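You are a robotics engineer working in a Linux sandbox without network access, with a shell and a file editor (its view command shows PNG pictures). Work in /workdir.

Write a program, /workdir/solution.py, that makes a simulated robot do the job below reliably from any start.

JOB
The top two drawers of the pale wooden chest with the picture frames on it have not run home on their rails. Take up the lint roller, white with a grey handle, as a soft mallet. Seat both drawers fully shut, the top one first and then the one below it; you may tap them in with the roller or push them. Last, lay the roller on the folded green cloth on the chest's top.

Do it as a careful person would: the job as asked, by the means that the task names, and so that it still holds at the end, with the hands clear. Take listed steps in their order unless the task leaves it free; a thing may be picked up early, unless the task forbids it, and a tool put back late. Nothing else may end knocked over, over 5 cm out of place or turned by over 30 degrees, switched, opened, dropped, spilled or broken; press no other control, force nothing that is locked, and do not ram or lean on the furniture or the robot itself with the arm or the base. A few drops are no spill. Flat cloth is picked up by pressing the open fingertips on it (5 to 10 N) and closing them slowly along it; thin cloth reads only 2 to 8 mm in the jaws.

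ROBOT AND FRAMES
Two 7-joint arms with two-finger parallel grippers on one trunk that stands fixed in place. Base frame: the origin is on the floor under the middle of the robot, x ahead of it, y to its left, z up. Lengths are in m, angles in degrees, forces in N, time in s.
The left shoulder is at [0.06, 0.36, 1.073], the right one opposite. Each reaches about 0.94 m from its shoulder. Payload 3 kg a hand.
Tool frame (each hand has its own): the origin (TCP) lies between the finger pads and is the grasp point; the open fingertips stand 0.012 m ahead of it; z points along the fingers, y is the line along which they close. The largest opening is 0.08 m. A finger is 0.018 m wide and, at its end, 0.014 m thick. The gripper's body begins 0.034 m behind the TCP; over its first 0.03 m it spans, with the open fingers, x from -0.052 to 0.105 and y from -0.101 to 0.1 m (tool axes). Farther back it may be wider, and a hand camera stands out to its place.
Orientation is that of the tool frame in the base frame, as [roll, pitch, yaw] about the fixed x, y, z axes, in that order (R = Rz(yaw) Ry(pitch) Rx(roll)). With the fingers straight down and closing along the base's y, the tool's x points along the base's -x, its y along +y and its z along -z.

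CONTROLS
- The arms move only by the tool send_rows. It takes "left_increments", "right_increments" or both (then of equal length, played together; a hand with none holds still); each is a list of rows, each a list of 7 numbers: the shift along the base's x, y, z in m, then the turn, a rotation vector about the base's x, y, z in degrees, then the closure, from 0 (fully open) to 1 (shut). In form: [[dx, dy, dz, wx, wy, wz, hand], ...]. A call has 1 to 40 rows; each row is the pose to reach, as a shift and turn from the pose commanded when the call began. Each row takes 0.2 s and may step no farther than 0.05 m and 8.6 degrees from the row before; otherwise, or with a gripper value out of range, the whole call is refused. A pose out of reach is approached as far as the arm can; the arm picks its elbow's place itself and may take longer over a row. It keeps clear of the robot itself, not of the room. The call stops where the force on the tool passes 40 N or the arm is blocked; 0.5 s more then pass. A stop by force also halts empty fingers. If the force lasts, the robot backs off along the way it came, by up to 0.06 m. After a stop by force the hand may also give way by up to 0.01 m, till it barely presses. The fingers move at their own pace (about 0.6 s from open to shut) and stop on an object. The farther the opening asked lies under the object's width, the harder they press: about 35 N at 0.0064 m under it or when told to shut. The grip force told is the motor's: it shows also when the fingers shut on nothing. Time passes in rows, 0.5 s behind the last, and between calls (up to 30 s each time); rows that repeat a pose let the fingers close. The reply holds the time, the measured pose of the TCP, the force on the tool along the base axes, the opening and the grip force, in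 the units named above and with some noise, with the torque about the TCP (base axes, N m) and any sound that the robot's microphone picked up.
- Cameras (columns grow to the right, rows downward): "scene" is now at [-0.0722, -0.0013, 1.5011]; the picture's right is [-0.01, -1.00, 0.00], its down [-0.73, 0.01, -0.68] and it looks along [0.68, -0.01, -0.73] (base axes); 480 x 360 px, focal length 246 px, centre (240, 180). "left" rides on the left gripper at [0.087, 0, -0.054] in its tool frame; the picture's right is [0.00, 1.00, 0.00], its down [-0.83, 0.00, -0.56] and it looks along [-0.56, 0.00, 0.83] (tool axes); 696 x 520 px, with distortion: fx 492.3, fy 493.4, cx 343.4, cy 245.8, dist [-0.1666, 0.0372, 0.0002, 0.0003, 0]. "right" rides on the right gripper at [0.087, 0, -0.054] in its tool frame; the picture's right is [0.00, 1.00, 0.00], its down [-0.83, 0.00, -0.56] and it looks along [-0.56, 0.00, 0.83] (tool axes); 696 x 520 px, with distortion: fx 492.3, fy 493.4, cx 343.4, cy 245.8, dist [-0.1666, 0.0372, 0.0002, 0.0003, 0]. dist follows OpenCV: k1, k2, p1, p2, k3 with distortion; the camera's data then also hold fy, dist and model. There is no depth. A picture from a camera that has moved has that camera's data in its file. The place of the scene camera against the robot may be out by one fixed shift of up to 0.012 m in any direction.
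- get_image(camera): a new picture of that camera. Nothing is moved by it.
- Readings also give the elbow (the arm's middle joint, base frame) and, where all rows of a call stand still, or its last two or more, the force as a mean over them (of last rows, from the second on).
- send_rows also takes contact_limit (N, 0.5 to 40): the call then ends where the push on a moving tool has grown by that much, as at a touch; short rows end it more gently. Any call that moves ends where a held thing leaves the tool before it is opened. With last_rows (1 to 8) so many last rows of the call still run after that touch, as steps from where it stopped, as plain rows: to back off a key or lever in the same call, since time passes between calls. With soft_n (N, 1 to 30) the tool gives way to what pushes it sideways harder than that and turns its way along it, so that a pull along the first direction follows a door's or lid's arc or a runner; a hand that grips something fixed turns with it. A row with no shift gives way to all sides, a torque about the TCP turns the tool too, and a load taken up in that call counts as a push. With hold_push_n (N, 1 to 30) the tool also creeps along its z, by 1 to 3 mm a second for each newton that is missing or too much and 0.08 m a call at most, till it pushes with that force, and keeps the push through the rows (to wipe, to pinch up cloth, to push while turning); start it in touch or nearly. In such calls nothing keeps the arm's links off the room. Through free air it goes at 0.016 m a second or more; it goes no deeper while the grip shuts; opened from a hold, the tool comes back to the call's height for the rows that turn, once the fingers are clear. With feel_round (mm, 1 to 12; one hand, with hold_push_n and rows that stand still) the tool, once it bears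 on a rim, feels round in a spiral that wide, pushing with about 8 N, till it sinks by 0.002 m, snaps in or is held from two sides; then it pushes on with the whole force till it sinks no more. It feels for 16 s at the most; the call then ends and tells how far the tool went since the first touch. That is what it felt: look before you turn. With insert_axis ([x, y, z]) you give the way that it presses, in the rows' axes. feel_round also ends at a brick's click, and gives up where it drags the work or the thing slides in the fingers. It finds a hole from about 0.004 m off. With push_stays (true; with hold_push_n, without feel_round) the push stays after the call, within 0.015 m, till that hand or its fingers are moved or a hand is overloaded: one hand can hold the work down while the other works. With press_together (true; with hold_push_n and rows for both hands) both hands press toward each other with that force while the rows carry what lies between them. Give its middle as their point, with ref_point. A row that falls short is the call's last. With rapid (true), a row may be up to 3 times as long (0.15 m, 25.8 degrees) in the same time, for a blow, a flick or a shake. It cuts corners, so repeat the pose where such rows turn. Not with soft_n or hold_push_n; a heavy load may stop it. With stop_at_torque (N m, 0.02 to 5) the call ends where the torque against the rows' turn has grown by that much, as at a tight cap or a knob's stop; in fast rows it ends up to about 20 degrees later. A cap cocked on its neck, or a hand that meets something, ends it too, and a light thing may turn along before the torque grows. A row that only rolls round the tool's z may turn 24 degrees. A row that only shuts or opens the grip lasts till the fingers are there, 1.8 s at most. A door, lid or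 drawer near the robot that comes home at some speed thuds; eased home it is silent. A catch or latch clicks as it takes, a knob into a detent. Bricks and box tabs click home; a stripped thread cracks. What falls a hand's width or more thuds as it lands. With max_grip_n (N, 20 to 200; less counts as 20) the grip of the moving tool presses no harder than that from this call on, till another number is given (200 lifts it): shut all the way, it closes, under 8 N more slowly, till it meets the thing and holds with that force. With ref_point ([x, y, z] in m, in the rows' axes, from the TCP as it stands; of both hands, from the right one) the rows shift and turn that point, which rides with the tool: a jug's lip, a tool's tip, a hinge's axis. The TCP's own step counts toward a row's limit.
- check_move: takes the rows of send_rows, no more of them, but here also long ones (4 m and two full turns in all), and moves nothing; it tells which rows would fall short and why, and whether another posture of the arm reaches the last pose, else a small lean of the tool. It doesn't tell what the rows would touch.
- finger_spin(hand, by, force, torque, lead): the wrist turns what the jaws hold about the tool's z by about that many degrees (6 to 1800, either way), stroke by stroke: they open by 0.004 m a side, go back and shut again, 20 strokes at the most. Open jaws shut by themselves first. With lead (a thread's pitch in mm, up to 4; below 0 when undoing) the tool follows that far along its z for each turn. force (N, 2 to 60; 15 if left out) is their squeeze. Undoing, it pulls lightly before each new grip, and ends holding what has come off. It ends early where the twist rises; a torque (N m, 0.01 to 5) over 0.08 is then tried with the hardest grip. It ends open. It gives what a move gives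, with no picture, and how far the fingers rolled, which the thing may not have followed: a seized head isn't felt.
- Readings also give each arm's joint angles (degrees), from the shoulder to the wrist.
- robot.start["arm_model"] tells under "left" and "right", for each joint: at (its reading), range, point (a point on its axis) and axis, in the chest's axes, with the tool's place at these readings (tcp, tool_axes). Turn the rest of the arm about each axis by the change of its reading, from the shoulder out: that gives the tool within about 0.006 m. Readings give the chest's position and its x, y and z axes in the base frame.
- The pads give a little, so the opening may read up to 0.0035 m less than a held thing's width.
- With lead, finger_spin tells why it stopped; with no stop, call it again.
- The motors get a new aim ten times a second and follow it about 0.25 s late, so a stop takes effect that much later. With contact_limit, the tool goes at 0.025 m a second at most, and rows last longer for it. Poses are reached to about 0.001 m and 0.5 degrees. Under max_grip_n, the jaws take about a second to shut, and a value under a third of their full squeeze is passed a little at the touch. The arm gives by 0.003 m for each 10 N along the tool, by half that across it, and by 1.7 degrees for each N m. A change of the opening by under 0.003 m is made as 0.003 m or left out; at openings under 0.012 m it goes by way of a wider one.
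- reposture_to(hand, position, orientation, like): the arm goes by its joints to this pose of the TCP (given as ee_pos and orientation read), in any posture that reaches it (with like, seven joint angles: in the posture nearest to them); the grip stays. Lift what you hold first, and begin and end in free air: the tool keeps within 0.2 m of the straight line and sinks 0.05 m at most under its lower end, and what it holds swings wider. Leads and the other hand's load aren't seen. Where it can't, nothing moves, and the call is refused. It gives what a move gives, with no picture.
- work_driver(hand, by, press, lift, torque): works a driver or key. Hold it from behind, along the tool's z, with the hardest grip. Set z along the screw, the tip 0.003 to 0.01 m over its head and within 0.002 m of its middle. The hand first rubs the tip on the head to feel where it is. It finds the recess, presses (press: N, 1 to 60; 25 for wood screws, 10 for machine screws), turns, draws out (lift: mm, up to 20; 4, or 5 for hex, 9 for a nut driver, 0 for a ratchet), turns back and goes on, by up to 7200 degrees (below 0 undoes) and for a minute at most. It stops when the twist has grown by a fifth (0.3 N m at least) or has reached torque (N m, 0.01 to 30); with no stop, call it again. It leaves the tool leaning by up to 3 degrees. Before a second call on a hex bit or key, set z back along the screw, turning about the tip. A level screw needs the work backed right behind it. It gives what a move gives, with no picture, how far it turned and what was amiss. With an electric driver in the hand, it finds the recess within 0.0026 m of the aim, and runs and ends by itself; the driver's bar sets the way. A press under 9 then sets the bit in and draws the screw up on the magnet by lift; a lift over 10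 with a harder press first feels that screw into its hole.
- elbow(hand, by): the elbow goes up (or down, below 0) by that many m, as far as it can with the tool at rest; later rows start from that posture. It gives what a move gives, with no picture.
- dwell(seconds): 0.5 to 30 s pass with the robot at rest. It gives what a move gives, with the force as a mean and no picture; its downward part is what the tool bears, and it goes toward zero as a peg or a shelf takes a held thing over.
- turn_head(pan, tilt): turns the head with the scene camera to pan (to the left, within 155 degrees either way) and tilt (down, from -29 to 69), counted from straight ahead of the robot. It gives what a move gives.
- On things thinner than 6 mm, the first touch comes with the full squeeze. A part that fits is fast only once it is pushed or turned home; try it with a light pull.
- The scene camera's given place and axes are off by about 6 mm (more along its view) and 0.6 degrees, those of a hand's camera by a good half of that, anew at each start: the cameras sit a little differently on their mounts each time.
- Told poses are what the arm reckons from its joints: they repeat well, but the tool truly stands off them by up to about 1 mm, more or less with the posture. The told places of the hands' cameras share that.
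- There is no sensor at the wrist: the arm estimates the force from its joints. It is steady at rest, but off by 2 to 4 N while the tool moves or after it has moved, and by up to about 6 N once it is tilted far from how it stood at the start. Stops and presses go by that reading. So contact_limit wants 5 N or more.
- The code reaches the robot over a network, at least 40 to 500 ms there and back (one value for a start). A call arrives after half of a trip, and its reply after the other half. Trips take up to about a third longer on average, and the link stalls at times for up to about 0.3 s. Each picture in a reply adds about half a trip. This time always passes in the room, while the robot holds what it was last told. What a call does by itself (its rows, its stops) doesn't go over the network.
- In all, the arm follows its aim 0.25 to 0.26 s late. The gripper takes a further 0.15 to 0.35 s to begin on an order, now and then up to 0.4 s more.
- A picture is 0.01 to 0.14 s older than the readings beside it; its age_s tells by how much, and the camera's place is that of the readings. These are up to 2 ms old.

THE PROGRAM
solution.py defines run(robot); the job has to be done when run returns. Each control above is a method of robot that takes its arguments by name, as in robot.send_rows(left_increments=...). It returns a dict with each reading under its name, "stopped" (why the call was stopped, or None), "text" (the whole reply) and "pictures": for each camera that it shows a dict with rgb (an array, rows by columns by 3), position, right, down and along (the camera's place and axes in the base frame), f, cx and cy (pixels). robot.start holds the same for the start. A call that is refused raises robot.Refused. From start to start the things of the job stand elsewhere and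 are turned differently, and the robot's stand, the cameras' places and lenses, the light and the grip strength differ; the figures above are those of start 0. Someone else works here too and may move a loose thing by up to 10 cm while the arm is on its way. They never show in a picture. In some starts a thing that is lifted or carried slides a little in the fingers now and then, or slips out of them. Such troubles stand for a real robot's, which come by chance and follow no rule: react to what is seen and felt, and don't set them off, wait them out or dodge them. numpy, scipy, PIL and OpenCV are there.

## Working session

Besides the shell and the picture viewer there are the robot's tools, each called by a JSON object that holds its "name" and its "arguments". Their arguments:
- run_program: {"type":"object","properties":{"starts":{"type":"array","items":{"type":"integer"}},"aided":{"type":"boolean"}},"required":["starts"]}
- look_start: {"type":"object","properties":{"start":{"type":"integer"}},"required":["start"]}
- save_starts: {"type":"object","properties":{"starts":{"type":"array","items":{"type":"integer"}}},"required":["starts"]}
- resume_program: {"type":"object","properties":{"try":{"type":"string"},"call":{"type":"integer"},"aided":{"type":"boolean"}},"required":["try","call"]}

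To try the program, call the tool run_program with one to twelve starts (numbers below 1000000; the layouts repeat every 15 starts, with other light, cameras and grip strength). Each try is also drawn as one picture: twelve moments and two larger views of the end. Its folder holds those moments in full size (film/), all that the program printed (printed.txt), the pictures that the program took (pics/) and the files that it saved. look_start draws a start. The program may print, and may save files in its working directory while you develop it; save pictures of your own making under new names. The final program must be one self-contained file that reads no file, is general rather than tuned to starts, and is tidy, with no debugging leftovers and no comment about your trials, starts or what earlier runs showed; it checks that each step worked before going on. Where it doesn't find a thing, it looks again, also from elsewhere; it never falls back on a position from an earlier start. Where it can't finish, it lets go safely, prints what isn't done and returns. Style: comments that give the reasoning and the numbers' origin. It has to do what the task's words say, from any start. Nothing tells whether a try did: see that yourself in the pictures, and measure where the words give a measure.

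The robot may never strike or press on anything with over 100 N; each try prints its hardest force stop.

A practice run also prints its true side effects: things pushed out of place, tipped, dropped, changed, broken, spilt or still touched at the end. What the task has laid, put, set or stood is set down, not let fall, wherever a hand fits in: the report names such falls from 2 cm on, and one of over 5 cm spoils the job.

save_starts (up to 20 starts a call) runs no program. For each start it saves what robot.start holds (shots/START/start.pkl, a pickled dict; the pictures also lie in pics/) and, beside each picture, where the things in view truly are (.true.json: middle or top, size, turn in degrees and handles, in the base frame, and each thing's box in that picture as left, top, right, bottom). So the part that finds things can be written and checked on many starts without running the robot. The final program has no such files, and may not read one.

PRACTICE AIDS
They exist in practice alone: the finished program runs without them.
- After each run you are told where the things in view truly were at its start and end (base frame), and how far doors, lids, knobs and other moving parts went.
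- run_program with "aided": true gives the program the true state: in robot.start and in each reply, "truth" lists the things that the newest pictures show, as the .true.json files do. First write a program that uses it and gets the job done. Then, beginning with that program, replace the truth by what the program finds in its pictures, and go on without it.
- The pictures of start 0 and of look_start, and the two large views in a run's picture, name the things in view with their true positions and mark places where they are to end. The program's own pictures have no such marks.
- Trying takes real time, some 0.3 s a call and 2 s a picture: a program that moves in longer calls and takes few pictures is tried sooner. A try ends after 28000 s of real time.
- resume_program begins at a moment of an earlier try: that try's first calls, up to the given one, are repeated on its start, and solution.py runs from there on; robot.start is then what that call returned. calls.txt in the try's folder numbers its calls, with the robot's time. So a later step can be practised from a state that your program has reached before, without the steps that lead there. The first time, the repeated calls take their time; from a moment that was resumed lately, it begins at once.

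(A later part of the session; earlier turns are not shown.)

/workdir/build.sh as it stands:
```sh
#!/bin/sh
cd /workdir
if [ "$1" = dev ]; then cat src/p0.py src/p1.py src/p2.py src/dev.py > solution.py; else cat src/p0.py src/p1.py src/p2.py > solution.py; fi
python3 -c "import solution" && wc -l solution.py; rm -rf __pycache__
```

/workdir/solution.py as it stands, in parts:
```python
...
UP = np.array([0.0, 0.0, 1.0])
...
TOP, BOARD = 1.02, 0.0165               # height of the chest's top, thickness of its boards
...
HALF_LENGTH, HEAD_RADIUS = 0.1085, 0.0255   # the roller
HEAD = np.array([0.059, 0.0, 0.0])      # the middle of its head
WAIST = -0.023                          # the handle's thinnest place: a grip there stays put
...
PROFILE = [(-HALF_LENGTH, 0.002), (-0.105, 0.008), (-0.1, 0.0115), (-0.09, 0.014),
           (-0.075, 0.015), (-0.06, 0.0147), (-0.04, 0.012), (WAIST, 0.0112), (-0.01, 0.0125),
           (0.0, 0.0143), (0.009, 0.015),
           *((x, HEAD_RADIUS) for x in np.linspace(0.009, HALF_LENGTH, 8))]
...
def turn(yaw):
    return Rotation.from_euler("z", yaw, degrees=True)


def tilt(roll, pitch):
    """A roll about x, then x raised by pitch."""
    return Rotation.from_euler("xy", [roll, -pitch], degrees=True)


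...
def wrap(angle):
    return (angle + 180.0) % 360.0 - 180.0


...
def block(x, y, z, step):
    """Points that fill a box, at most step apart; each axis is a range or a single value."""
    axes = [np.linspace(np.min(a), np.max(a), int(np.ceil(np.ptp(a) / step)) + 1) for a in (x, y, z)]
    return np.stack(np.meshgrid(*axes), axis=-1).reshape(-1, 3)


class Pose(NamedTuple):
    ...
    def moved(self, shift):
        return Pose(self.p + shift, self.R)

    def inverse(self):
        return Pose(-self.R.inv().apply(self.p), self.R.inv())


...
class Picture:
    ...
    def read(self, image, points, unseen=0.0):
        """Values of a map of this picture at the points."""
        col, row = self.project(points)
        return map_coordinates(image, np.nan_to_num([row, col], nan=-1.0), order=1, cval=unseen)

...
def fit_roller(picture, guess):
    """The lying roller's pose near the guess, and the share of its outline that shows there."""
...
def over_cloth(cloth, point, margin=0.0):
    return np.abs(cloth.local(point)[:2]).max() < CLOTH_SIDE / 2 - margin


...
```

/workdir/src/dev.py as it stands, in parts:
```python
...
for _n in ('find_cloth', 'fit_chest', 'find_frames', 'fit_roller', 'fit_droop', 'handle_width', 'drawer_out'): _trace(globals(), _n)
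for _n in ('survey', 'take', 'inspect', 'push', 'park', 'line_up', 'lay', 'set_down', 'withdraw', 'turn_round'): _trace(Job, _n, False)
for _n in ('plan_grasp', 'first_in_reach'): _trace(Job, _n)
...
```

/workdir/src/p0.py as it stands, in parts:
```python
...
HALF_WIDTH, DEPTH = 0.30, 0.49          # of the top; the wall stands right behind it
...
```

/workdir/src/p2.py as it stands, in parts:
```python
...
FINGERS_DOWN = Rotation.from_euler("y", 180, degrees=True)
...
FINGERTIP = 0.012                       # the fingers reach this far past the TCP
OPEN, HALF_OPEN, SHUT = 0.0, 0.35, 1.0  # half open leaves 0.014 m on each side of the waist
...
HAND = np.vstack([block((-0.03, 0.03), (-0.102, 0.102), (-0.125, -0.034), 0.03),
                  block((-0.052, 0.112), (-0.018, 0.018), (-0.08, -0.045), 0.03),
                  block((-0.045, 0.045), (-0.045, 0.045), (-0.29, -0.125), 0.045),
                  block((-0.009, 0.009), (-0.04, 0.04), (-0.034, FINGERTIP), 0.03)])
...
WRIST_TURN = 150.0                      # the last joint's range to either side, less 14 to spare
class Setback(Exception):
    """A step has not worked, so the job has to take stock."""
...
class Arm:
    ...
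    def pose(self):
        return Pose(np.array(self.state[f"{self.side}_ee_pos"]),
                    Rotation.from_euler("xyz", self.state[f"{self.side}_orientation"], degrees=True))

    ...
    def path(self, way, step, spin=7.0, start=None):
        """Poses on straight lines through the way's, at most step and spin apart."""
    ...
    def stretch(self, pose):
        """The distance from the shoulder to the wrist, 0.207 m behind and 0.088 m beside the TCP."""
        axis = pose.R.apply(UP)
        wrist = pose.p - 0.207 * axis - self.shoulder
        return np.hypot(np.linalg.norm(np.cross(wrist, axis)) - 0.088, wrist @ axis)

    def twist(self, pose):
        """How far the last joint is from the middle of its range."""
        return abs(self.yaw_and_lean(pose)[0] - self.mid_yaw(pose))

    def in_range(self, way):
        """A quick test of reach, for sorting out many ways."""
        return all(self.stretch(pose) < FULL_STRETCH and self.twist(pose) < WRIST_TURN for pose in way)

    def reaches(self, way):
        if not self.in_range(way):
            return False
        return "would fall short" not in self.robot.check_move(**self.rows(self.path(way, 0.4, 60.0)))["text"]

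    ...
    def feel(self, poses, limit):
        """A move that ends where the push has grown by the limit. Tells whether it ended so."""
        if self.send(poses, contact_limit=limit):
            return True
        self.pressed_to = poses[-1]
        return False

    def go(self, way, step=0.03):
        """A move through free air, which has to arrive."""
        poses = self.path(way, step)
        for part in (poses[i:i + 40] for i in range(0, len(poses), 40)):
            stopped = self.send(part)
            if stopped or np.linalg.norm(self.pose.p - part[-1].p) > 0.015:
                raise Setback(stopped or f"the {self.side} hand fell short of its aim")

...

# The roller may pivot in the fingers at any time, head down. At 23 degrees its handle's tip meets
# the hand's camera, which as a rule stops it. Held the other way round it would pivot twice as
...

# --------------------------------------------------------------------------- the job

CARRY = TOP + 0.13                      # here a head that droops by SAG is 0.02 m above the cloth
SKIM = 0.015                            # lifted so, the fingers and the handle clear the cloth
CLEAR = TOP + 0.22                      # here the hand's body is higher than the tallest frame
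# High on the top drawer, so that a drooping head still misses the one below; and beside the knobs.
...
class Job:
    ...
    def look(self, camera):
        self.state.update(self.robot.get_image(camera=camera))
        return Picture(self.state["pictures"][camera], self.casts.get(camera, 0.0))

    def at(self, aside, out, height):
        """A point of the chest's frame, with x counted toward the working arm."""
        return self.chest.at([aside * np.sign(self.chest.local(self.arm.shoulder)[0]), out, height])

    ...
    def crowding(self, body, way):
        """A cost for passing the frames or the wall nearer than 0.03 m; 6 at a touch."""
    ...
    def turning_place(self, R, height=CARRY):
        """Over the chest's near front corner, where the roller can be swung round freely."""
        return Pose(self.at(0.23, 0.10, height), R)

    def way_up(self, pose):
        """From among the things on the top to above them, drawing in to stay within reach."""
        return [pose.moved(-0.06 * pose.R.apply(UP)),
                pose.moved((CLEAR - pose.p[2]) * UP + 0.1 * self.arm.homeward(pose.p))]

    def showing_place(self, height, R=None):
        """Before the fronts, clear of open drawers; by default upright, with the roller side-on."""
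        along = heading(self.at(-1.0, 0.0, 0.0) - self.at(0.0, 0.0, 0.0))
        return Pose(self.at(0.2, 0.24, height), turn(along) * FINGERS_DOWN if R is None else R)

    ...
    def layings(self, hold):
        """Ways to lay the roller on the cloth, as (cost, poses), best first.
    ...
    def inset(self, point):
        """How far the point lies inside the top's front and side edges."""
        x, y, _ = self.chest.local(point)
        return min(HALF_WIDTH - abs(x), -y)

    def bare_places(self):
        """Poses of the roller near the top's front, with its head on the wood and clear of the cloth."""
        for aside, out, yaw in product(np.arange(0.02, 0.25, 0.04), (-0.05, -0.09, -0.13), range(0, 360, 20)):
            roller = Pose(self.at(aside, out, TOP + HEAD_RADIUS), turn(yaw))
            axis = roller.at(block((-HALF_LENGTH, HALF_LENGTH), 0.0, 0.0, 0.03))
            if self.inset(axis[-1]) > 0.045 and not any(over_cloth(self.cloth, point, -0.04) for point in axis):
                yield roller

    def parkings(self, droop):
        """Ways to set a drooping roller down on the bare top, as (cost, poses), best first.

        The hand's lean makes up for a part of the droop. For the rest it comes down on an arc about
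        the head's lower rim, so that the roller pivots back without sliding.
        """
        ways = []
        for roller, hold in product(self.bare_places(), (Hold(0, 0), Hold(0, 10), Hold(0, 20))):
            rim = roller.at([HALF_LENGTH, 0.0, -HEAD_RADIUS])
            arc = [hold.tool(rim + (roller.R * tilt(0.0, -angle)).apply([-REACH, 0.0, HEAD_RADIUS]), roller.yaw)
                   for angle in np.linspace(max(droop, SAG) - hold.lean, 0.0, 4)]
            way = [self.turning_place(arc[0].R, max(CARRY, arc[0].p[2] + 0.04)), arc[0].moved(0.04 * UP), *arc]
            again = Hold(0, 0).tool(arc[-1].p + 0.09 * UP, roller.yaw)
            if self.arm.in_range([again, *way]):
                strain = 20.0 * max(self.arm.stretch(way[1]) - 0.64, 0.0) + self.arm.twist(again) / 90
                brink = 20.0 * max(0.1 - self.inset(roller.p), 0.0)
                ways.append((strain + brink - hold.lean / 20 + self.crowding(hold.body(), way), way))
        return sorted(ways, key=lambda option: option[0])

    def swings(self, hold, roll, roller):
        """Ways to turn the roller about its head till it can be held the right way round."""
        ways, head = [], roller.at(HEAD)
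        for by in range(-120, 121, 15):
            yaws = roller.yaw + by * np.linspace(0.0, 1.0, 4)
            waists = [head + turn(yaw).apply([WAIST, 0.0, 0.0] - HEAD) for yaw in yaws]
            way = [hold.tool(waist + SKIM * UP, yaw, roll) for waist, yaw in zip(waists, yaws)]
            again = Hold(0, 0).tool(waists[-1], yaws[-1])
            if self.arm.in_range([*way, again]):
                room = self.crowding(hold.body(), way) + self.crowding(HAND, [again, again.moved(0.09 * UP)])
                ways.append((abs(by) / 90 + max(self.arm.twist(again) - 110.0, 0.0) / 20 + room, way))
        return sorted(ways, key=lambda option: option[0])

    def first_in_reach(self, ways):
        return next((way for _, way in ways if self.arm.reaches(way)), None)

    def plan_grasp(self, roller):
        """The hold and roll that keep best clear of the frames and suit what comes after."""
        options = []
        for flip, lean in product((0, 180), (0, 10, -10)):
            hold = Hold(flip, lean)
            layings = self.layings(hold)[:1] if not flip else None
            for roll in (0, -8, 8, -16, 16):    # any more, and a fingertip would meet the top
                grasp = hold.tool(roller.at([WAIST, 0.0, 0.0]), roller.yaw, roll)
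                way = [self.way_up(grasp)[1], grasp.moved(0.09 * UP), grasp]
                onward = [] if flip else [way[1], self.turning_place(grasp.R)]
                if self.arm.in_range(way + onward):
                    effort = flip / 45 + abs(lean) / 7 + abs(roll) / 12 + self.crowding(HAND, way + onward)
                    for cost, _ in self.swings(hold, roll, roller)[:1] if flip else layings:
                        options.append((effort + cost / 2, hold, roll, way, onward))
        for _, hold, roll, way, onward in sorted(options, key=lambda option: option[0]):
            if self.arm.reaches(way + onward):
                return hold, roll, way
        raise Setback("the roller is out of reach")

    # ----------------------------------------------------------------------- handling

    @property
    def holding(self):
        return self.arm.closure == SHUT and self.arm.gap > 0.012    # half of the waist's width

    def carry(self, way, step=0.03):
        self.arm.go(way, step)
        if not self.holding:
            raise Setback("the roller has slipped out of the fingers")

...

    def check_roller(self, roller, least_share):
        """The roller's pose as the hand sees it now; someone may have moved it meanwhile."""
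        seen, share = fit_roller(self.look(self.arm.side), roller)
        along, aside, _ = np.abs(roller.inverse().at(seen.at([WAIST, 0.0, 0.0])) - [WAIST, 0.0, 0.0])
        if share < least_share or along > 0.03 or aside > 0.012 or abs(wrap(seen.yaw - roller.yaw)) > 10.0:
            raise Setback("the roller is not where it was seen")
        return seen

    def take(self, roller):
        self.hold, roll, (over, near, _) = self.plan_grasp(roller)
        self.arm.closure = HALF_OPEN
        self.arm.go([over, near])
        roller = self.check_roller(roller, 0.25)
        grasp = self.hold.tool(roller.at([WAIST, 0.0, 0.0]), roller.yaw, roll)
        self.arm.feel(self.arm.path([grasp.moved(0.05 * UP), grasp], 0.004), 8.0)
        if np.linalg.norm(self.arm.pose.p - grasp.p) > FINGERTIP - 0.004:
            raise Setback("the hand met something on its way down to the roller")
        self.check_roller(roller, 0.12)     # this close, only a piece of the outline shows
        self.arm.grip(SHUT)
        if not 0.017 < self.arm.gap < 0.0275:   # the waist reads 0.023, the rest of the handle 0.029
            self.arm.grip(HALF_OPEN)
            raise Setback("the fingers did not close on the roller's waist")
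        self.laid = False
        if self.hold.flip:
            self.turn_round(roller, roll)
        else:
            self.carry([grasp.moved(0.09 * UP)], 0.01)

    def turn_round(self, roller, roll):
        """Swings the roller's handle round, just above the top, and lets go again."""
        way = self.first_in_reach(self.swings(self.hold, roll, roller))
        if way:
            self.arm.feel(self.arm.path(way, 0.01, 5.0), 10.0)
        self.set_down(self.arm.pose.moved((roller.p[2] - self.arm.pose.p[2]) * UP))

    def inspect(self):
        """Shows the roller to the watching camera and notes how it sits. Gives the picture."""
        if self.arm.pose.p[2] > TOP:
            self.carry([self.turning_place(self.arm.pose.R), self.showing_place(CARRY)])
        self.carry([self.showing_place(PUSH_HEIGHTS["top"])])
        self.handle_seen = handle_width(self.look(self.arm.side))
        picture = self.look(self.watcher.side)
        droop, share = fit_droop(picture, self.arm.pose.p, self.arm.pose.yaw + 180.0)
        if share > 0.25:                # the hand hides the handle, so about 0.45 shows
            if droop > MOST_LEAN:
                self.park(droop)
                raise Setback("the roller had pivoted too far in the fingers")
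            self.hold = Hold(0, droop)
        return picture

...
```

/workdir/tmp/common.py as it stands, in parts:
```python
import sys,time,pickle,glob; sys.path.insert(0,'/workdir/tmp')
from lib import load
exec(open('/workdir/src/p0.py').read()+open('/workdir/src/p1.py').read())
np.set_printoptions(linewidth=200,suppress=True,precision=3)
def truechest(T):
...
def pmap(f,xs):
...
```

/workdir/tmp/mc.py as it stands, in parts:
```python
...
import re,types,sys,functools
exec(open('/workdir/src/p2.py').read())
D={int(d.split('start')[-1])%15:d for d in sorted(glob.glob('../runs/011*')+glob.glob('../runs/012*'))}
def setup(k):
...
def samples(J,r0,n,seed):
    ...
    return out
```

```bash
cd /workdir; cp solution.py tmp/solution_025.py; cp src/p2.py tmp/p2_025.py; python3 - <<'E'
p='src/p2.py'; s=open(p).read()
def rep(old,new):
    global s
    assert s.count(old)==1,old; s=s.replace(old,new)
def between(a,b,new):
    global s
    assert s.count(a)==1 and s.count(b)==1,(a,b)
    i,j=s.index(a),s.index(b); s=s[:i]+new+s[j:]

between("# The roller may pivot in the fingers at any time","# --------------------------------------------------------------------------- the job",'''# Held by its waist, the roller may pivot in the fingers at any time, head down. With the handle
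# under the hand's camera, the handle's tip meets that at 23 degrees, which mostly stops it.
MOST_LEAN = 28.0                        # with more, the camera would be lower than the roller
SAG = 30.0                              # the pivoting that every move leaves room for
REACH = HALF_LENGTH - WAIST             # from the waist to the end of the head


class Hold(NamedTuple):
    """How the hand holds the roller: by its waist for the work, by its head only to shift it."""
    lean: float = 0.0                   # the hand's lean toward the handle's tip
    place: float = WAIST                # where it grips, along the roller
    flip: float = 0.0                   # 0 with the camera on the handle's side, else 180

    @property
    def by_head(self):
        return self.place > 0.0

    @property
    def opening(self):
        return OPEN if self.by_head else HALF_OPEN

    def tool(self, point, yaw, roll=0.0, pitch=0.0):
        """The hand's pose for the gripped point and the roller's turn, with its head raised by pitch."""
        R = turn(yaw) * tilt(roll, pitch) * tilt(0.0, self.lean) * turn(self.flip) * FINGERS_DOWN
        short = 0.005 if self.by_head else 0.0      # keeps the hand's body off the head, even leaning
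        return Pose(point - short * R.apply(UP), R)

    def on(self, roller, roll=0.0):
        """The hand's pose on the level roller."""
        return self.tool(roller.at([self.place, 0.0, 0.0]), roller.yaw, roll)

    def body(self):
        """Points of the hand and of the roller, both as taken and drooping, in the hand's frame."""
        roller = block((-HALF_LENGTH, HALF_LENGTH), *[(-HEAD_RADIUS, HEAD_RADIUS)] * 2, 0.052)
        return np.vstack([HAND, *(self._replace(lean=lean).on(Pose(np.zeros(3), turn(0))).inverse().at(roller)
                                  for lean in (self.lean, SAG))])


''')
rep('''SKIM = 0.015                            # lifted so, the fingers and the handle clear the cloth
''','''SKIM = 0.015                            # from this height on, the roller is lowered by feel
HOP = 0.03                              # lifted so, it clears the cloth
''')
between("    def bare_places(self):","    def first_in_reach(self, ways):",'''    def bare_places(self):
        """Where the roller may lie on the wood, clear of the cloth, to be taken by its waist: (cost, pose)."""
        for aside, out, yaw in product(np.arange(0.02, 0.25, 0.04), (-0.05, -0.09, -0.13), range(0, 360, 20)):
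            roller = Pose(self.at(aside, out, TOP + HEAD_RADIUS), turn(yaw))
            axis = roller.at(block((-HALF_LENGTH, HALF_LENGTH), 0.0, 0.0, 0.03))
            bare = self.inset(axis[-1]) > 0.045 and not any(over_cloth(self.cloth, point, -0.04) for point in axis)
            way = self.way_down(Hold().on(roller))
            if bare and self.arm.in_range(way):
                brink = 20.0 * max(0.1 - self.inset(roller.p), 0.0)     # it rolls easily
                yield brink + self.arm.twist(way[-1]) / 90 + self.crowding(HAND, way), roller

    def parkings(self, droop):
        """Ways to set a drooping roller down on the bare top, as (cost, poses), best first.

        The hand's lean makes up for a part of the droop. For the rest it comes down on an arc about
        the head's lower rim, so that the roller pivots back without sliding.
        """
        ways = []
        for (cost, roller), hold in product(self.bare_places(), (Hold(0), Hold(10), Hold(20))):
            rim = roller.at([HALF_LENGTH, 0.0, -HEAD_RADIUS])
            arc = [hold.tool(rim + (roller.R * tilt(0.0, -angle)).apply([-REACH, 0.0, HEAD_RADIUS]), roller.yaw)
                   for angle in np.linspace(max(droop, SAG) - hold.lean, 0.0, 4)]
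            way = [self.turning_place(arc[0].R, max(CARRY, arc[0].p[2] + 0.04)), arc[0].moved(0.04 * UP), *arc]
            if self.arm.in_range(way):
                strain = 20.0 * max(self.arm.stretch(way[1]) - 0.64, 0.0)
                ways.append((cost + strain - hold.lean / 20 + self.crowding(hold.body(), way), way))
        return sorted(ways, key=lambda option: option[0])

    def shifts(self, roller, roll):
        """Ways to carry the roller by its head to a better place, as (cost, poses), best first."""
        ways, body = [], self.hold.body()
        for cost, place in self.bare_places():
            way = [self.hold.on(pose, roll).moved(HOP * UP) for pose in (roller, place)]
            if self.arm.in_range(way):
                effort = np.linalg.norm(way[1].p - way[0].p) / 0.2 + abs(wrap(place.yaw - roller.yaw)) / 120
                ways.append((cost + effort + self.crowding(body, way), way))
        return sorted(ways, key=lambda option: option[0])

''')
rep('''    def showing_place(self''','''    def way_down(self, grasp):
        """From above the things on the top to a grasp; the last 0.09 m go straight down."""
        return [self.way_up(grasp)[1], grasp.moved(0.09 * UP), grasp]

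    def showing_place(self''')
between("    def plan_grasp(self, roller):","    # ----------------------------------------------------------------------- handling",'''    def plan_grasp(self, roller):
        """The hold and roll that keep best clear of the frames and suit what comes after.

        Where the waist is out of reach or hemmed in, that is a hold by the head, to shift the roller.
        """
        laying = {lean: min((cost for cost, _ in self.layings(Hold(lean))), default=20.0) for lean in (0, 10, -10)}
        grips = [(WAIST, 0), *product((HEAD[0], HALF_LENGTH - 0.02), (0, 180))]
        rolls = (0, -8, 8, -16, 16)     # any more, and a fingertip would meet the top
        options = []
        for lean, grip, roll in product(laying, grips, rolls):
            hold = Hold(lean, *grip)
            way = self.way_down(hold.on(roller, roll))
            if hold.by_head:            # the detour costs as much as passing a frame at 0.01 m
                after = 3.0 + hold.place / HEAD[0] + self.arm.twist(way[2]) / WRIST_TURN
            else:
                after = (laying[lean] - min(laying.values())) / 2
                way += [way[1], self.turning_place(way[1].R)]
            if self.arm.in_range(way):
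                options.append((after + abs(lean) / 7 + abs(roll) / 12 + self.crowding(HAND, way), hold, roll, way))
        for _, hold, roll, way in sorted(options, key=lambda option: option[0]):
            if self.arm.reaches(way):
                return hold, roll
        raise Setback("the roller is out of reach")

''')
between("    def check_roller(self, roller, least_share):","    def inspect(self):",'''    def check_roller(self, roller, least_share):
        """The roller's pose as the hand sees it now; someone may have moved it meanwhile."""
        seen, share = fit_roller(self.look(self.arm.side), roller)
        grip = [self.hold.place, 0.0, 0.0]
        along, aside, _ = np.abs(roller.inverse().at(seen.at(grip)) - grip)
        if share < least_share or along > 0.03 or aside > 0.012 or abs(wrap(seen.yaw - roller.yaw)) > 10.0:
            raise Setback("the roller is not where it was seen")
        return seen

    def take(self, roller):
        self.hold, roll = self.plan_grasp(roller)
        self.arm.closure = self.hold.opening
        self.arm.go(self.way_down(self.hold.on(roller, roll))[:2])
        roller = self.check_roller(roller, 0.25)
        grasp = self.hold.on(roller, roll)
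        self.arm.feel(self.arm.path([grasp.moved(0.05 * UP), grasp], 0.004), 8.0)
        if np.linalg.norm(self.arm.pose.p - grasp.p) > FINGERTIP - 0.004:
            raise Setback("the hand met something on its way down to the roller")
        self.check_roller(roller, 0.12)     # this close, only a piece of the outline shows
        self.arm.grip(SHUT)
        # The rest of the handle is 0.006 m wider than the waist.
        if abs(self.arm.gap - 2 * np.interp(self.hold.place, *zip(*PROFILE))) > 0.005:
            self.arm.grip(self.hold.opening)
            raise Setback("the fingers did not close on the roller where they should")
        self.laid = False
        if self.hold.by_head:
            self.shift(roller, roll)
        else:
            self.carry([grasp.moved(0.09 * UP)], 0.01)

    def shift(self, roller, roll):
        """Carries the roller by its head to a better place. It is set down wherever that ends."""
        try:
            self.carry(self.first_in_reach(self.shifts(roller, roll)) or [], 0.015)
        finally:
            if self.holding:
                down = self.arm.pose.moved((TOP + HEAD_RADIUS - self.arm.pose.p[2]) * UP)
                self.arm.feel(self.arm.path([down], 0.002), 12.0)
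            self.arm.grip(OPEN)

''')
rep("self.hold = Hold(0, droop)","self.hold = Hold(droop)")
open(p,'w').write(s)
p='src/dev.py'; s=open(p).read()
rep("'turn_round'","'shift'")
open(p,'w').write(s)
E
./build.sh dev; awk 'length>120 {print FILENAME": "FNR": "length}' src/p[012].py; grep -n "Hold(0, \|SKIM\|\.flip" src/p2.py
cd tmp; cat > t21.py <<'E'
from mc import *
def job(k):
    J,r0=setup(k); none=head=0; cr=[]; sw=[]; again=0; T=[0,0]; bp=list(J.bare_places()); J.bare_places=lambda: bp
    h0=J.plan_grasp(r0)
    for r in samples(J,r0,40,k):
        t=time.process_time()
        try: hold,roll=J.plan_grasp(r)
        except Setback: none+=1; continue
        T[0]=max(T[0],time.process_time()-t)
        way=J.way_down(hold.on(r,roll))
        head+=hold.by_head; cr.append(J.crowding(HAND,way+([] if hold.by_head else [way[1],J.turning_place(way[0].R)])))
        if hold.by_head:
            J.hold=hold; t=time.process_time(); W=J.shifts(r,roll); T[1]=max(T[1],time.process_time()-t)
            if not W: sw.append((99,0)); continue
            w=W[0][1]; sw.append((J.crowding(hold.body(),w),J.crowding(hold.body(),w[:1]*2)))
            g=hold.on(Pose(np.zeros(3),turn(0)),roll); R=w[1].R*g.R.inv(); r2=Pose(w[1].p-HOP*UP-R.apply(g.p),R)
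            again+=J.plan_grasp(r2)[0].by_head
    cr=np.array(cr); sw=np.array(sw).reshape(-1,2)
    return f'{k} {tuple(h0[0])}{h0[1]} places {len(bp)} none {none} head {head} crowd>3 {(cr>3).sum()} max {cr.max():.1f} | shift>3 {np.round(sw[sw[:,0]>3],1).tolist()} again {again} T{np.round(T,1)}'
pmap(job,range(15))
E
time python3 t21.py
```

```text
1131 solution.py
154:        R = turn(yaw) * tilt(roll, pitch) * tilt(0.0, self.lean) * turn(self.flip) * FINGERS_DOWN
172:SKIM = 0.015                            # from this height on, the roller is lowered by feel
518:        quick = self.arm.path([pose.moved(SKIM * UP)], 0.01)
536:        self.arm.feel(self.arm.path([*way[2:-1], way[-1].moved(SKIM * UP)], 0.01), 20.0)
0 (0, -0.023, 0)0 places 74 none 0 head 0 crowd>3 1 max 3.1 | shift>3 [] again 0 T[0.1 0. ]
1 (0, -0.023, 0)0 places 6 none 0 head 0 crowd>3 0 max 0.0 | shift>3 [] again 0 T[0. 0.]
2 (0, -0.023, 0)0 places 113 none 0 head 1 crowd>3 0 max 1.5 | shift>3 [[6.6, 0.0]] again 0 T[0.1 0.1]
3 (0, -0.023, 0)0 places 73 none 0 head 0 crowd>3 1 max 4.2 | shift>3 [] again 0 T[0.1 0. ]
4 (0, -0.023, 0)0 places 86 none 0 head 0 crowd>3 1 max 3.2 | shift>3 [] again 0 T[0.1 0. ]
5 (0, -0.023, 0)0 places 84 none 0 head 0 crowd>3 0 max 0.0 | shift>3 [] again 0 T[0.1 0. ]
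6 (0, np.float64(0.059), 180)0 places 48 none 0 head 40 crowd>3 0 max 0.3 | shift>3 [] again 0 T[0.1 0. ]
7 (0, np.float64(0.059), 180)0 places 40 none 0 head 35 crowd>3 0 max 1.5 | shift>3 [[3.4, 3.4], [6.8, 0.0], [4.0, 4.0], [6.7, 1.6], [9.2, 2.3], [4.0, 3.3], [3.6, 3.6], [5.5, 0.0], [8.6, 3.8], [5.7, 5.7], [3.2, 2.7], [5.7, 5.5], [3.4, 3.4], [3.5, 3.5], [5.6, 3.8], [12.8, 6.4], [7.1, 5.6], [7.1, 0.0], [5.4, 5.4], [11.2, 3.2], [8.2, 3.2], [12.5, 5.1], [11.3, 4.7], [3.6, 2.6], [8.7, 5.0], [8.4, 0.0]] again 0 T[0.1 0. ]
8 (0, -0.023, 0)0 places 36 none 0 head 19 crowd>3 0 max 0.0 | shift>3 [] again 0 T[0.1 0. ]
9 (0, -0.023, 0)0 places 63 none 0 head 0 crowd>3 2 max 4.7 | shift>3 [] again 0 T[0.1 0. ]
10 (0, -0.023, 0)0 places 18 none 0 head 0 crowd>3 0 max 1.4 | shift>3 [] again 0 T[0.1 0. ]
11 (0, -0.023, 0)0 places 98 none 0 head 0 crowd>3 2 max 4.6 | shift>3 [] again 0 T[0.1 0. ]
12 (0, -0.023, 0)0 places 111 none 0 head 5 crowd>3 0 max 2.1 | shift>3 [[3.1, 3.1]] again 0 T[0.1 0.1]
13 (0, -0.023, 0)0 places 148 none 0 head 18 crowd>3 1 max 3.0 | shift>3 [[11.6, 0.0], [9.3, 0.0]] again 0 T[0.1 0.2]
14 (0, -0.023, 0)0 places 83 none 0 head 2 crowd>3 0 max 1.3 | shift>3 [] again 0 T[0.1 0.1]
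real	0m52.594s
user	1m43.510s
sys	0m0.168s
```

```bash
cd /workdir; python3 - <<'E'
p='src/p2.py'; s=open(p).read()
def between(a,b,new):
    global s
    assert s.count(a)==1 and s.count(b)==1,(a,b)
    i,j=s.index(a),s.index(b); s=s[:i]+new+s[j:]
between("    def shifts(self, roller, roll):","    def first_in_reach(self, ways):",'''    def shifts(self, roller, roll):
        """Ways to carry the roller by its head to a better place, as (cost, poses), best first.

        To give the handle room to swing, it may first be drawn toward the top's near front corner.
        """
        ways, body = [], self.hold.body()
        first = self.hold.on(roller, roll).moved(HOP * UP)
        corner = self.at(HALF_WIDTH, 0.0, first.p[2])
        for (cost, place), drawn in product(self.bare_places(), (0.0, 0.5, 1.0)):
            last = self.hold.on(place, roll).moved(HOP * UP)
            via = first.p + drawn * (corner - first.p)
            way = [first, Pose(via, first.R), Pose(via, last.R), last]
            if self.arm.in_range(way):
                effort = drawn + np.linalg.norm(last.p - via) / 0.2 + abs(wrap(place.yaw - roller.yaw)) / 120
                ways.append((cost + effort + self.crowding(body, way), way))
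        return sorted(ways, key=lambda option: option[0])

''')
open(p,'w').write(s)
E
cd tmp; sed -i 's/w\[1\].R\*g.R.inv()/w[-1].R*g.R.inv()/; s/Pose(w\[1\].p-HOP/Pose(w[-1].p-HOP/; s/pmap(job,range(15))/pmap(job,[7,13,2,6,8,12,14])/' t21.py; time python3 t21.py
```

```text
7 (0, np.float64(0.059), 180)0 places 40 none 0 head 35 crowd>3 0 max 1.5 | shift>3 [[3.4, 3.4], [4.0, 4.0], [3.0, 1.6], [3.4, 3.3], [3.6, 3.6], [5.1, 3.8], [5.7, 5.7], [3.1, 2.7], [5.6, 5.5], [3.4, 3.4], [3.5, 3.5], [5.7, 3.8], [6.6, 6.4], [5.6, 5.6], [5.4, 5.4], [3.2, 3.2], [3.6, 3.2], [5.1, 5.1], [5.1, 4.7], [3.8, 2.6], [5.0, 5.0]] again 0 T[0.1 0.1]
13 (0, -0.023, 0)0 places 148 none 0 head 18 crowd>3 1 max 3.0 | shift>3 [] again 0 T[0.1 0.8]
2 (0, -0.023, 0)0 places 113 none 0 head 1 crowd>3 0 max 1.5 | shift>3 [] again 0 T[0.1 0.5]
6 (0, np.float64(0.059), 180)0 places 48 none 0 head 40 crowd>3 0 max 0.3 | shift>3 [] again 0 T[0.1 0.2]
8 (0, -0.023, 0)0 places 36 none 0 head 19 crowd>3 0 max 0.0 | shift>3 [] again 0 T[0.1 0.1]
12 (0, -0.023, 0)0 places 111 none 0 head 5 crowd>3 0 max 2.1 | shift>3 [[3.1, 3.1]] again 0 T[0.1 0.5]
14 (0, -0.023, 0)0 places 83 none 0 head 2 crowd>3 0 max 1.3 | shift>3 [] again 0 T[0.1 0.3]
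real	0m43.007s
user	1m22.345s
sys	0m0.211s
```

```bash
cd /workdir; cp src/p2.py tmp/p2_corner.py; python3 - <<'E'
p='src/p2.py'; s=open(p).read()
def between(a,b,new):
    global s
    assert s.count(a)==1 and s.count(b)==1,(a,b)
    i,j=s.index(a),s.index(b); s=s[:i]+new+s[j:]
between("    def shifts(self, roller, roll):","    def first_in_reach(self, ways):",'''    def shifts(self, roller, roll):
        """Ways to carry the roller by its head to a better place, as (cost, poses), best first.

        To give the handle room to swing, the roller may first be drawn along itself or toward the
        top's near front corner.
        """
        ways, body = [], self.hold.body()
        first = self.hold.on(roller, roll).moved(HOP * UP)
        ahead, cornerward = roller.R.apply([0.1, 0.0, 0.0]), self.at(HALF_WIDTH, 0.0, first.p[2]) - first.p
        for (cost, place), draw in product(self.bare_places(), (0 * ahead, ahead, cornerward / 2, cornerward)):
            last = self.hold.on(place, roll).moved(HOP * UP)
            way = [first, first.moved(draw), Pose(first.p + draw, last.R), last]
            if self.arm.in_range(way):
                length = np.linalg.norm(draw) + np.linalg.norm(last.p - way[2].p)
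                effort = length / 0.2 + abs(wrap(place.yaw - roller.yaw)) / 120
                ways.append((cost + effort + self.crowding(body, way), way))
        return sorted(ways, key=lambda option: option[0])

''')
open(p,'w').write(s)
E
cd tmp; sed -i 's/pmap(job,\[7,13,2,6,8,12,14\])/pmap(job,[7,13,2,12])/' t21.py; python3 t21.py; cp ../src/p2.py p2_both.py; sed -i 's/(0 \* ahead, ahead, cornerward \/ 2, cornerward)/(0 * ahead, ahead \/ 2, ahead, 1.5 * ahead)/' ../src/p2.py; echo along only; python3 t21.py; cp p2_both.py ../src/p2.py
```

```text
7 (0, np.float64(0.059), 180)0 places 40 none 0 head 35 crowd>3 0 max 1.5 | shift>3 [[3.4, 3.4], [4.0, 4.0], [3.4, 3.3], [3.6, 3.6], [3.8, 3.8], [5.7, 5.7], [3.1, 2.7], [5.6, 5.5], [3.4, 3.4], [3.5, 3.5], [3.8, 3.8], [6.6, 6.4], [5.6, 5.6], [5.4, 5.4], [3.2, 3.2], [3.2, 3.2], [5.1, 5.1], [4.7, 4.7], [5.0, 5.0]] again 0 T[0.1 0.2]
13 (0, -0.023, 0)0 places 148 none 0 head 18 crowd>3 1 max 3.0 | shift>3 [] again 0 T[0.1 1.1]
2 (0, -0.023, 0)0 places 113 none 0 head 1 crowd>3 0 max 1.5 | shift>3 [] again 0 T[0.1 0.6]
12 (0, -0.023, 0)0 places 111 none 0 head 5 crowd>3 0 max 2.1 | shift>3 [[3.1, 3.1]] again 0 T[0.1 0.7]
along only
7 (0, np.float64(0.059), 180)0 places 40 none 0 head 35 crowd>3 0 max 1.5 | shift>3 [[3.4, 3.4], [4.0, 4.0], [3.4, 3.3], [3.6, 3.6], [3.8, 3.8], [5.7, 5.7], [3.1, 2.7], [5.6, 5.5], [3.4, 3.4], [3.5, 3.5], [3.8, 3.8], [6.4, 6.4], [5.6, 5.6], [5.4, 5.4], [3.4, 3.2], [3.2, 3.2], [5.5, 5.1], [4.7, 4.7], [5.0, 5.0]] again 0 T[0.1 0.2]
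13 (0, -0.023, 0)0 places 148 none 0 head 18 crowd>3 1 max 3.0 | shift>3 [] again 0 T[0.1 1.1]
2 (0, -0.023, 0)0 places 113 none 0 head 1 crowd>3 0 max 1.5 | shift>3 [] again 0 T[0.1 0.6]
12 (0, -0.023, 0)0 places 111 none 0 head 5 crowd>3 0 max 2.1 | shift>3 [[3.1, 3.1]] again 0 T[0.1 0.7]
```

```bash
cd /workdir; python3 - <<'E'
p='src/p2.py'; s=open(p).read()
def rep(old,new):
    global s
    assert s.count(old)==1,old; s=s.replace(old,new)
def between(a,b,new):
    global s
    assert s.count(a)==1 and s.count(b)==1,(a,b)
    i,j=s.index(a),s.index(b); s=s[:i]+new+s[j:]
between("    def shifts(self, roller, roll):","    def first_in_reach(self, ways):",'''    def shifts(self, roller, roll):
        """Ways to carry the roller by its head to a better place, as (cost, poses), best first.

        It is drawn along itself till the handle has room to swing, then turned, then carried on.
        """
        ways, body = [], self.hold.body()
        first = self.hold.on(roller, roll).moved(HOP * UP)
        for (cost, place), draw in product(self.bare_places(), (0.0, 0.05, 0.1, 0.15)):
            drawn = first.moved(roller.R.apply([draw, 0.0, 0.0]))
            last = self.hold.on(place, roll).moved(HOP * UP)
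            way = [first, drawn, Pose(drawn.p, last.R), last]
            if self.arm.in_range(way):
                effort = (draw + np.linalg.norm(last.p - drawn.p)) / 0.2 + abs(wrap(place.yaw - roller.yaw)) / 120
                ways.append((cost + effort + self.brink(drawn.p) + self.crowding(body, way), way))
        return sorted(ways, key=lambda option: option[0])

''')
rep('''    def bare_places(self):
''','''    def brink(self, point):
        """A cost for being near these edges, because the roller rolls easily."""
        return 20.0 * max(0.1 - self.inset(point), 0.0)

    def bare_places(self):
''')
rep('''                brink = 20.0 * max(0.1 - self.inset(roller.p), 0.0)     # it rolls easily
                yield brink + self.arm.twist(way[-1]) / 90 + self.crowding(HAND, way), roller
''','''                yield self.brink(roller.p) + self.arm.twist(way[-1]) / 90 + self.crowding(HAND, way), roller
''')
open(p,'w').write(s)
E
./build.sh dev; cd tmp; python3 t21.py; cat summ.py
```

```text
1140 solution.py
7 (0, np.float64(0.059), 180)0 places 40 none 0 head 35 crowd>3 0 max 1.5 | shift>3 [[3.4, 3.4], [4.0, 4.0], [3.4, 3.3], [3.6, 3.6], [3.8, 3.8], [6.8, 5.7], [3.1, 2.7], [5.6, 5.5], [3.4, 3.4], [3.5, 3.5], [3.8, 3.8], [6.4, 6.4], [6.5, 5.6], [5.4, 5.4], [3.4, 3.2], [3.2, 3.2], [5.5, 5.1], [4.7, 4.7], [3.8, 2.6], [5.0, 5.0]] again 0 T[0.1 0.2]
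13 (0, -0.023, 0)0 places 148 none 0 head 18 crowd>3 1 max 3.0 | shift>3 [] again 0 T[0.1 1.1]
2 (0, -0.023, 0)0 places 113 none 0 head 1 crowd>3 0 max 1.5 | shift>3 [] again 0 T[0.1 0.6]
12 (0, -0.023, 0)0 places 111 none 0 head 5 crowd>3 0 max 2.1 | shift>3 [[3.1, 3.1]] again 0 T[0.1 0.7]
import sys,glob,re
for d in sorted(glob.glob(f'/workdir/runs/{sys.argv[1]}_start*'), key=lambda d:int(d.split('start')[-1])):
    L=open(d+'/log.txt').read().split('\n'); o=[]; rot=0; q7=-999
    for l in L:
        if m:=re.search(r' r t.* q7 (\S+) rot (\d+)',l):
            q7=max(q7,float(m[1]))
            if 'stopped' not in l: rot=max(rot,int(m[2]))
        if m:=re.search(r'plan_grasp -> \[\((\d+), (-?\d+)\), (-?\d+)',l): o.append(f'G({m[1]},{m[2]},{m[3]})')
        elif m:=re.search(r'fit_roller.*\), (\S+)\]',l): o.append(f'r{float(m[1]):.2f}')
        elif m:=re.search(r'fit_droop -> \[(\S+), (\S+)\]',l): o.append(f'D{float(m[1]):.0f}/{float(m[2]):.2f}')
        elif m:=re.search(r'drawer_out (\w+) -> (\S+)',l):
            if float(m[2])<.03: o.append(f'{m[1][0]}{float(m[2])*1000:.0f}')
        elif m:=re.search(r'n\d+ (3\d)\.0 p.*gap (\S+)',l): o.append(f"P{m[1]}{'s'+re.search(r'row (\d+)',l)[1] if 'stopped' in l else '-'}/{float(m[2])*1000:.0f}")
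        elif m:=re.search(r'n\d+ (6|16|20|24)\.0 p \[\S+ \S+ (\S+)\]',l): o.append(f"S{m[1]}{'s' if 'stopped' in l else '-'}{(float(m[2])-1.0665)*1000:+.0f}")
        elif m:=re.search(r'handle_width -> (\d+)',l): o.append('w'+m[1])
        elif '!! Setback' in l: o.append('!'+l[12:40].replace(' ','_'))
    print(d.split('start')[-1], f'rot{rot} q{q7:.0f}', ' '.join(o))
```

{"name": "run_program", "arguments": {"starts": [307,306,37,38]}}

```text
start 307: the program ran to its end; ended at 163 s after 94 calls; force stops 0; side effects: none; picture: runs/026_start307/film.png
truly, at the start (base frame, m): lint roller middle [0.705, -0.073, 1.046], turned -149.0 degrees; top chest drawer middle [0.833, 0.089, 0.944], slid to 0.05 (shut 0.0, open 0.36); fourth chest drawer middle [0.829, 0.093, 0.784], slid to 0.05 (shut 0.0, open 0.36); folded cleaning cloth middle [0.882, -0.178, 1.03], turned -8.0 degrees; photo frame middle [0.844, 0.077, 1.109], turned -93.0 degrees; colouring pencil middle [0.746, 0.08, 0.931], turned -136.0 degrees; colouring pencil middle [0.759, 0.098, 0.931], turned -135.0 degrees; colouring pencil middle [0.78, 0.111, 0.931], turned -135.0 degrees; colouring pencil middle [0.803, 0.152, 0.931], turned -136.0 degrees
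truly, at the end (base frame, m): lint roller middle [0.871, -0.185, 1.066], turned 0.0 degrees; top chest drawer middle [0.868, 0.054, 0.944], slid to -0.0 (shut 0.0, open 0.36); fourth chest drawer middle [0.864, 0.058, 0.784], slid to -0.0 (shut 0.0, open 0.36); folded cleaning cloth middle [0.883, -0.178, 1.03], turned -8.0 degrees; photo frame middle [0.844, 0.077, 1.109], turned -93.0 degrees
truly, parts that move: top chest drawer slides from 0 (shut) to 360 (open) mm: 50 at the start, -0 to 50 on the way, -0 at the end; fourth chest drawer slides from 0 (shut) to 360 (open) mm: 50 at the start, -0 to 50 on the way, -0 at the end; third chest drawer slides from 0 (shut) to 360 (open) mm: 0 at the start, 0 to 0 on the way, 0 at the end
Setback: the roller is not where it was seen.
Setback: stopped in row 5 (right hand): the held thing left the tool; the commanded pose is now the measured one.
Both drawers are shut and the roller lies on the cloth.

start 306: the program ran to its end; ended at 65 s after 41 calls; force stops 0; side effects: none; picture: runs/026_start306/film.png
truly, at the start (base frame, m): lint roller middle [0.667, -0.052, 1.046], turned -100.0 degrees; top chest drawer middle [0.833, 0.089, 0.944], slid to 0.05 (shut 0.0, open 0.36); fourth chest drawer middle [0.829, 0.093, 0.784], slid to 0.05 (shut 0.0, open 0.36); folded cleaning cloth middle [0.87, -0.233, 1.03], turned -147.0 degrees
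truly, at the end (base frame, m): lint roller middle [0.674, -0.109, 1.046], turned -46.0 degrees; top chest drawer middle [0.833, 0.089, 0.944], slid to 0.05 (shut 0.0, open 0.36); fourth chest drawer middle [0.829, 0.093, 0.784], slid to 0.05 (shut 0.0, open 0.36); folded cleaning cloth middle [0.87, -0.233, 1.03], turned -147.0 degrees; photo frame middle [0.907, 0.015, 1.109], turned -93.0 degrees; colouring pencil middle [0.746, 0.08, 0.931], turned -136.0 degrees; colouring pencil middle [0.759, 0.098, 0.931], turned -135.0 degrees; colouring pencil middle [0.78, 0.111, 0.931], turned -135.0 degrees; colouring pencil middle [0.799, 0.121, 0.931], turned -134.0 degrees; colouring pencil middle [0.803, 0.152, 0.931], turned -136.0 degrees; colouring pencil middle [0.824, 0.165, 0.931], turned -134.0 degrees; colouring pencil middle [0.85, 0.171, 0.931], turned -134.0 degrees; colouring pencil middle [0.872, 0.182, 0.931], turned -134.0 degrees; photo frame middle [1.112, -0.048, 1.141], turned -97.0 degrees; colouring pencil middle [0.874, 0.208, 0.931], turned -134.0 degrees; photo frame middle [1.041, 0.205, 1.109], turned -83.0 degrees
truly, parts that move: top chest drawer slides from 0 (shut) to 360 (open) mm: 50 at the start, 50 to 50 on the way, 50 at the end; fourth chest drawer slides from 0 (shut) to 360 (open) mm: 50 at the start, 50 to 50 on the way, 50 at the end
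Setback: the roller is not where it was seen.
Setback: the right hand fell short of its aim.
Setback: the right hand fell short of its aim.
Setback: the right hand fell short of its aim.
Setback: the right hand fell short of its aim.
Setback: the right hand fell short of its aim.
Setback: the right hand fell short of its aim.
Setback: the right hand fell short of its aim.
Setback: the right hand fell short of its aim.
The hand could not be cleared away: the right hand fell short of its aim.
Stopped, because there were too many setbacks. Not done: shutting the top drawer, shutting the second drawer, laying the roller on the cloth.

start 37: the program ran to its end; ended at 300 s after 153 calls; force stops 0; side effects: none; picture: runs/026_start37/film.png
truly, at the start (base frame, m): lint roller middle [0.705, -0.073, 1.046], turned -149.0 degrees; top chest drawer middle [0.833, 0.089, 0.944], slid to 0.05 (shut 0.0, open 0.36); fourth chest drawer middle [0.829, 0.094, 0.784], slid to 0.05 (shut 0.0, open 0.36); folded cleaning cloth middle [0.883, -0.178, 1.03], turned -8.0 degrees; photo frame middle [0.844, 0.078, 1.109], turned -93.0 degrees; colouring pencil middle [0.746, 0.08, 0.931], turned -136.0 degrees; pinned note middle [0.767, -0.288, 0.867], its own corners [[0.713, -0.271, 0.86], [0.788, -0.325, 0.823], [0.81, -0.323, 0.891], [0.741, -0.254, 0.912]], 39% lying open; pinned note middle [0.641, -0.158, 0.815], its own corners [[0.542, -0.093, 0.698], [0.721, -0.254, 0.701], [0.725, -0.238, 0.939], [0.555, -0.068, 0.931]], 10% lying open; colouring pencil middle [0.759, 0.099, 0.931], turned -135.0 degrees
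truly, at the end (base frame, m): lint roller middle [0.853, -0.183, 1.066], turned -2.0 degrees; top chest drawer middle [0.868, 0.054, 0.944], slid to -0.0 (shut 0.0, open 0.36); fourth chest drawer middle [0.864, 0.058, 0.784], slid to -0.0 (shut 0.0, open 0.36); folded cleaning cloth middle [0.883, -0.178, 1.03], turned -8.0 degrees; photo frame middle [0.844, 0.078, 1.109], turned -93.0 degrees
truly, parts that move: top chest drawer slides from 0 (shut) to 360 (open) mm: 50 at the start, -0 to 50 on the way, -0 at the end; fourth chest drawer slides from 0 (shut) to 360 (open) mm: 50 at the start, -0 to 50 on the way, -0 at the end; third chest drawer slides from 0 (shut) to 360 (open) mm: 0 at the start, 0 to 0 on the way, 0 at the end
Setback: the roller had pivoted too far in the fingers.
Setback: the roller had pivoted too far in the fingers.
Setback: the roller had pivoted too far in the fingers.
Both drawers are shut and the roller lies on the cloth.

start 38: the program ran to its end; ended at 136 s after 84 calls; force stops 0; side effects: none; picture: runs/026_start38/film.png
truly, at the start (base frame, m): lint roller middle [0.66, -0.112, 1.046], turned -143.0 degrees; top chest drawer middle [0.833, 0.018, 0.944], slid to 0.05 (shut 0.0, open 0.36); fourth chest drawer middle [0.829, 0.023, 0.784], slid to 0.05 (shut 0.0, open 0.36); folded cleaning cloth middle [0.8, -0.255, 1.03], turned 123.0 degrees; photo frame middle [0.919, -0.068, 1.109], turned -93.0 degrees; colouring pencil middle [0.746, 0.009, 0.931], turned -136.0 degrees; pinned note middle [0.767, -0.359, 0.867], its own corners [[0.713, -0.342, 0.86], [0.788, -0.396, 0.823], [0.81, -0.394, 0.891], [0.741, -0.325, 0.912]], 39% lying open
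truly, at the end (base frame, m): lint roller middle [0.783, -0.261, 1.066], turned -16.0 degrees; top chest drawer middle [0.868, -0.017, 0.944], slid to -0.0 (shut 0.0, open 0.36); fourth chest drawer middle [0.864, -0.013, 0.784], slid to -0.0 (shut 0.0, open 0.36); folded cleaning cloth middle [0.8, -0.255, 1.03], turned 123.0 degrees; photo frame middle [0.919, -0.068, 1.109], turned -93.0 degrees
truly, parts that move: top chest drawer slides from 0 (shut) to 360 (open) mm: 50 at the start, -0 to 50 on the way, -0 at the end; fourth chest drawer slides from 0 (shut) to 360 (open) mm: 50 at the start, -0 to 50 on the way, -0 at the end; third chest drawer slides from 0 (shut) to 360 (open) mm: 0 at the start, 0 to 0 on the way, 0 at the end
Both drawers are shut and the roller lies on the cloth.
```

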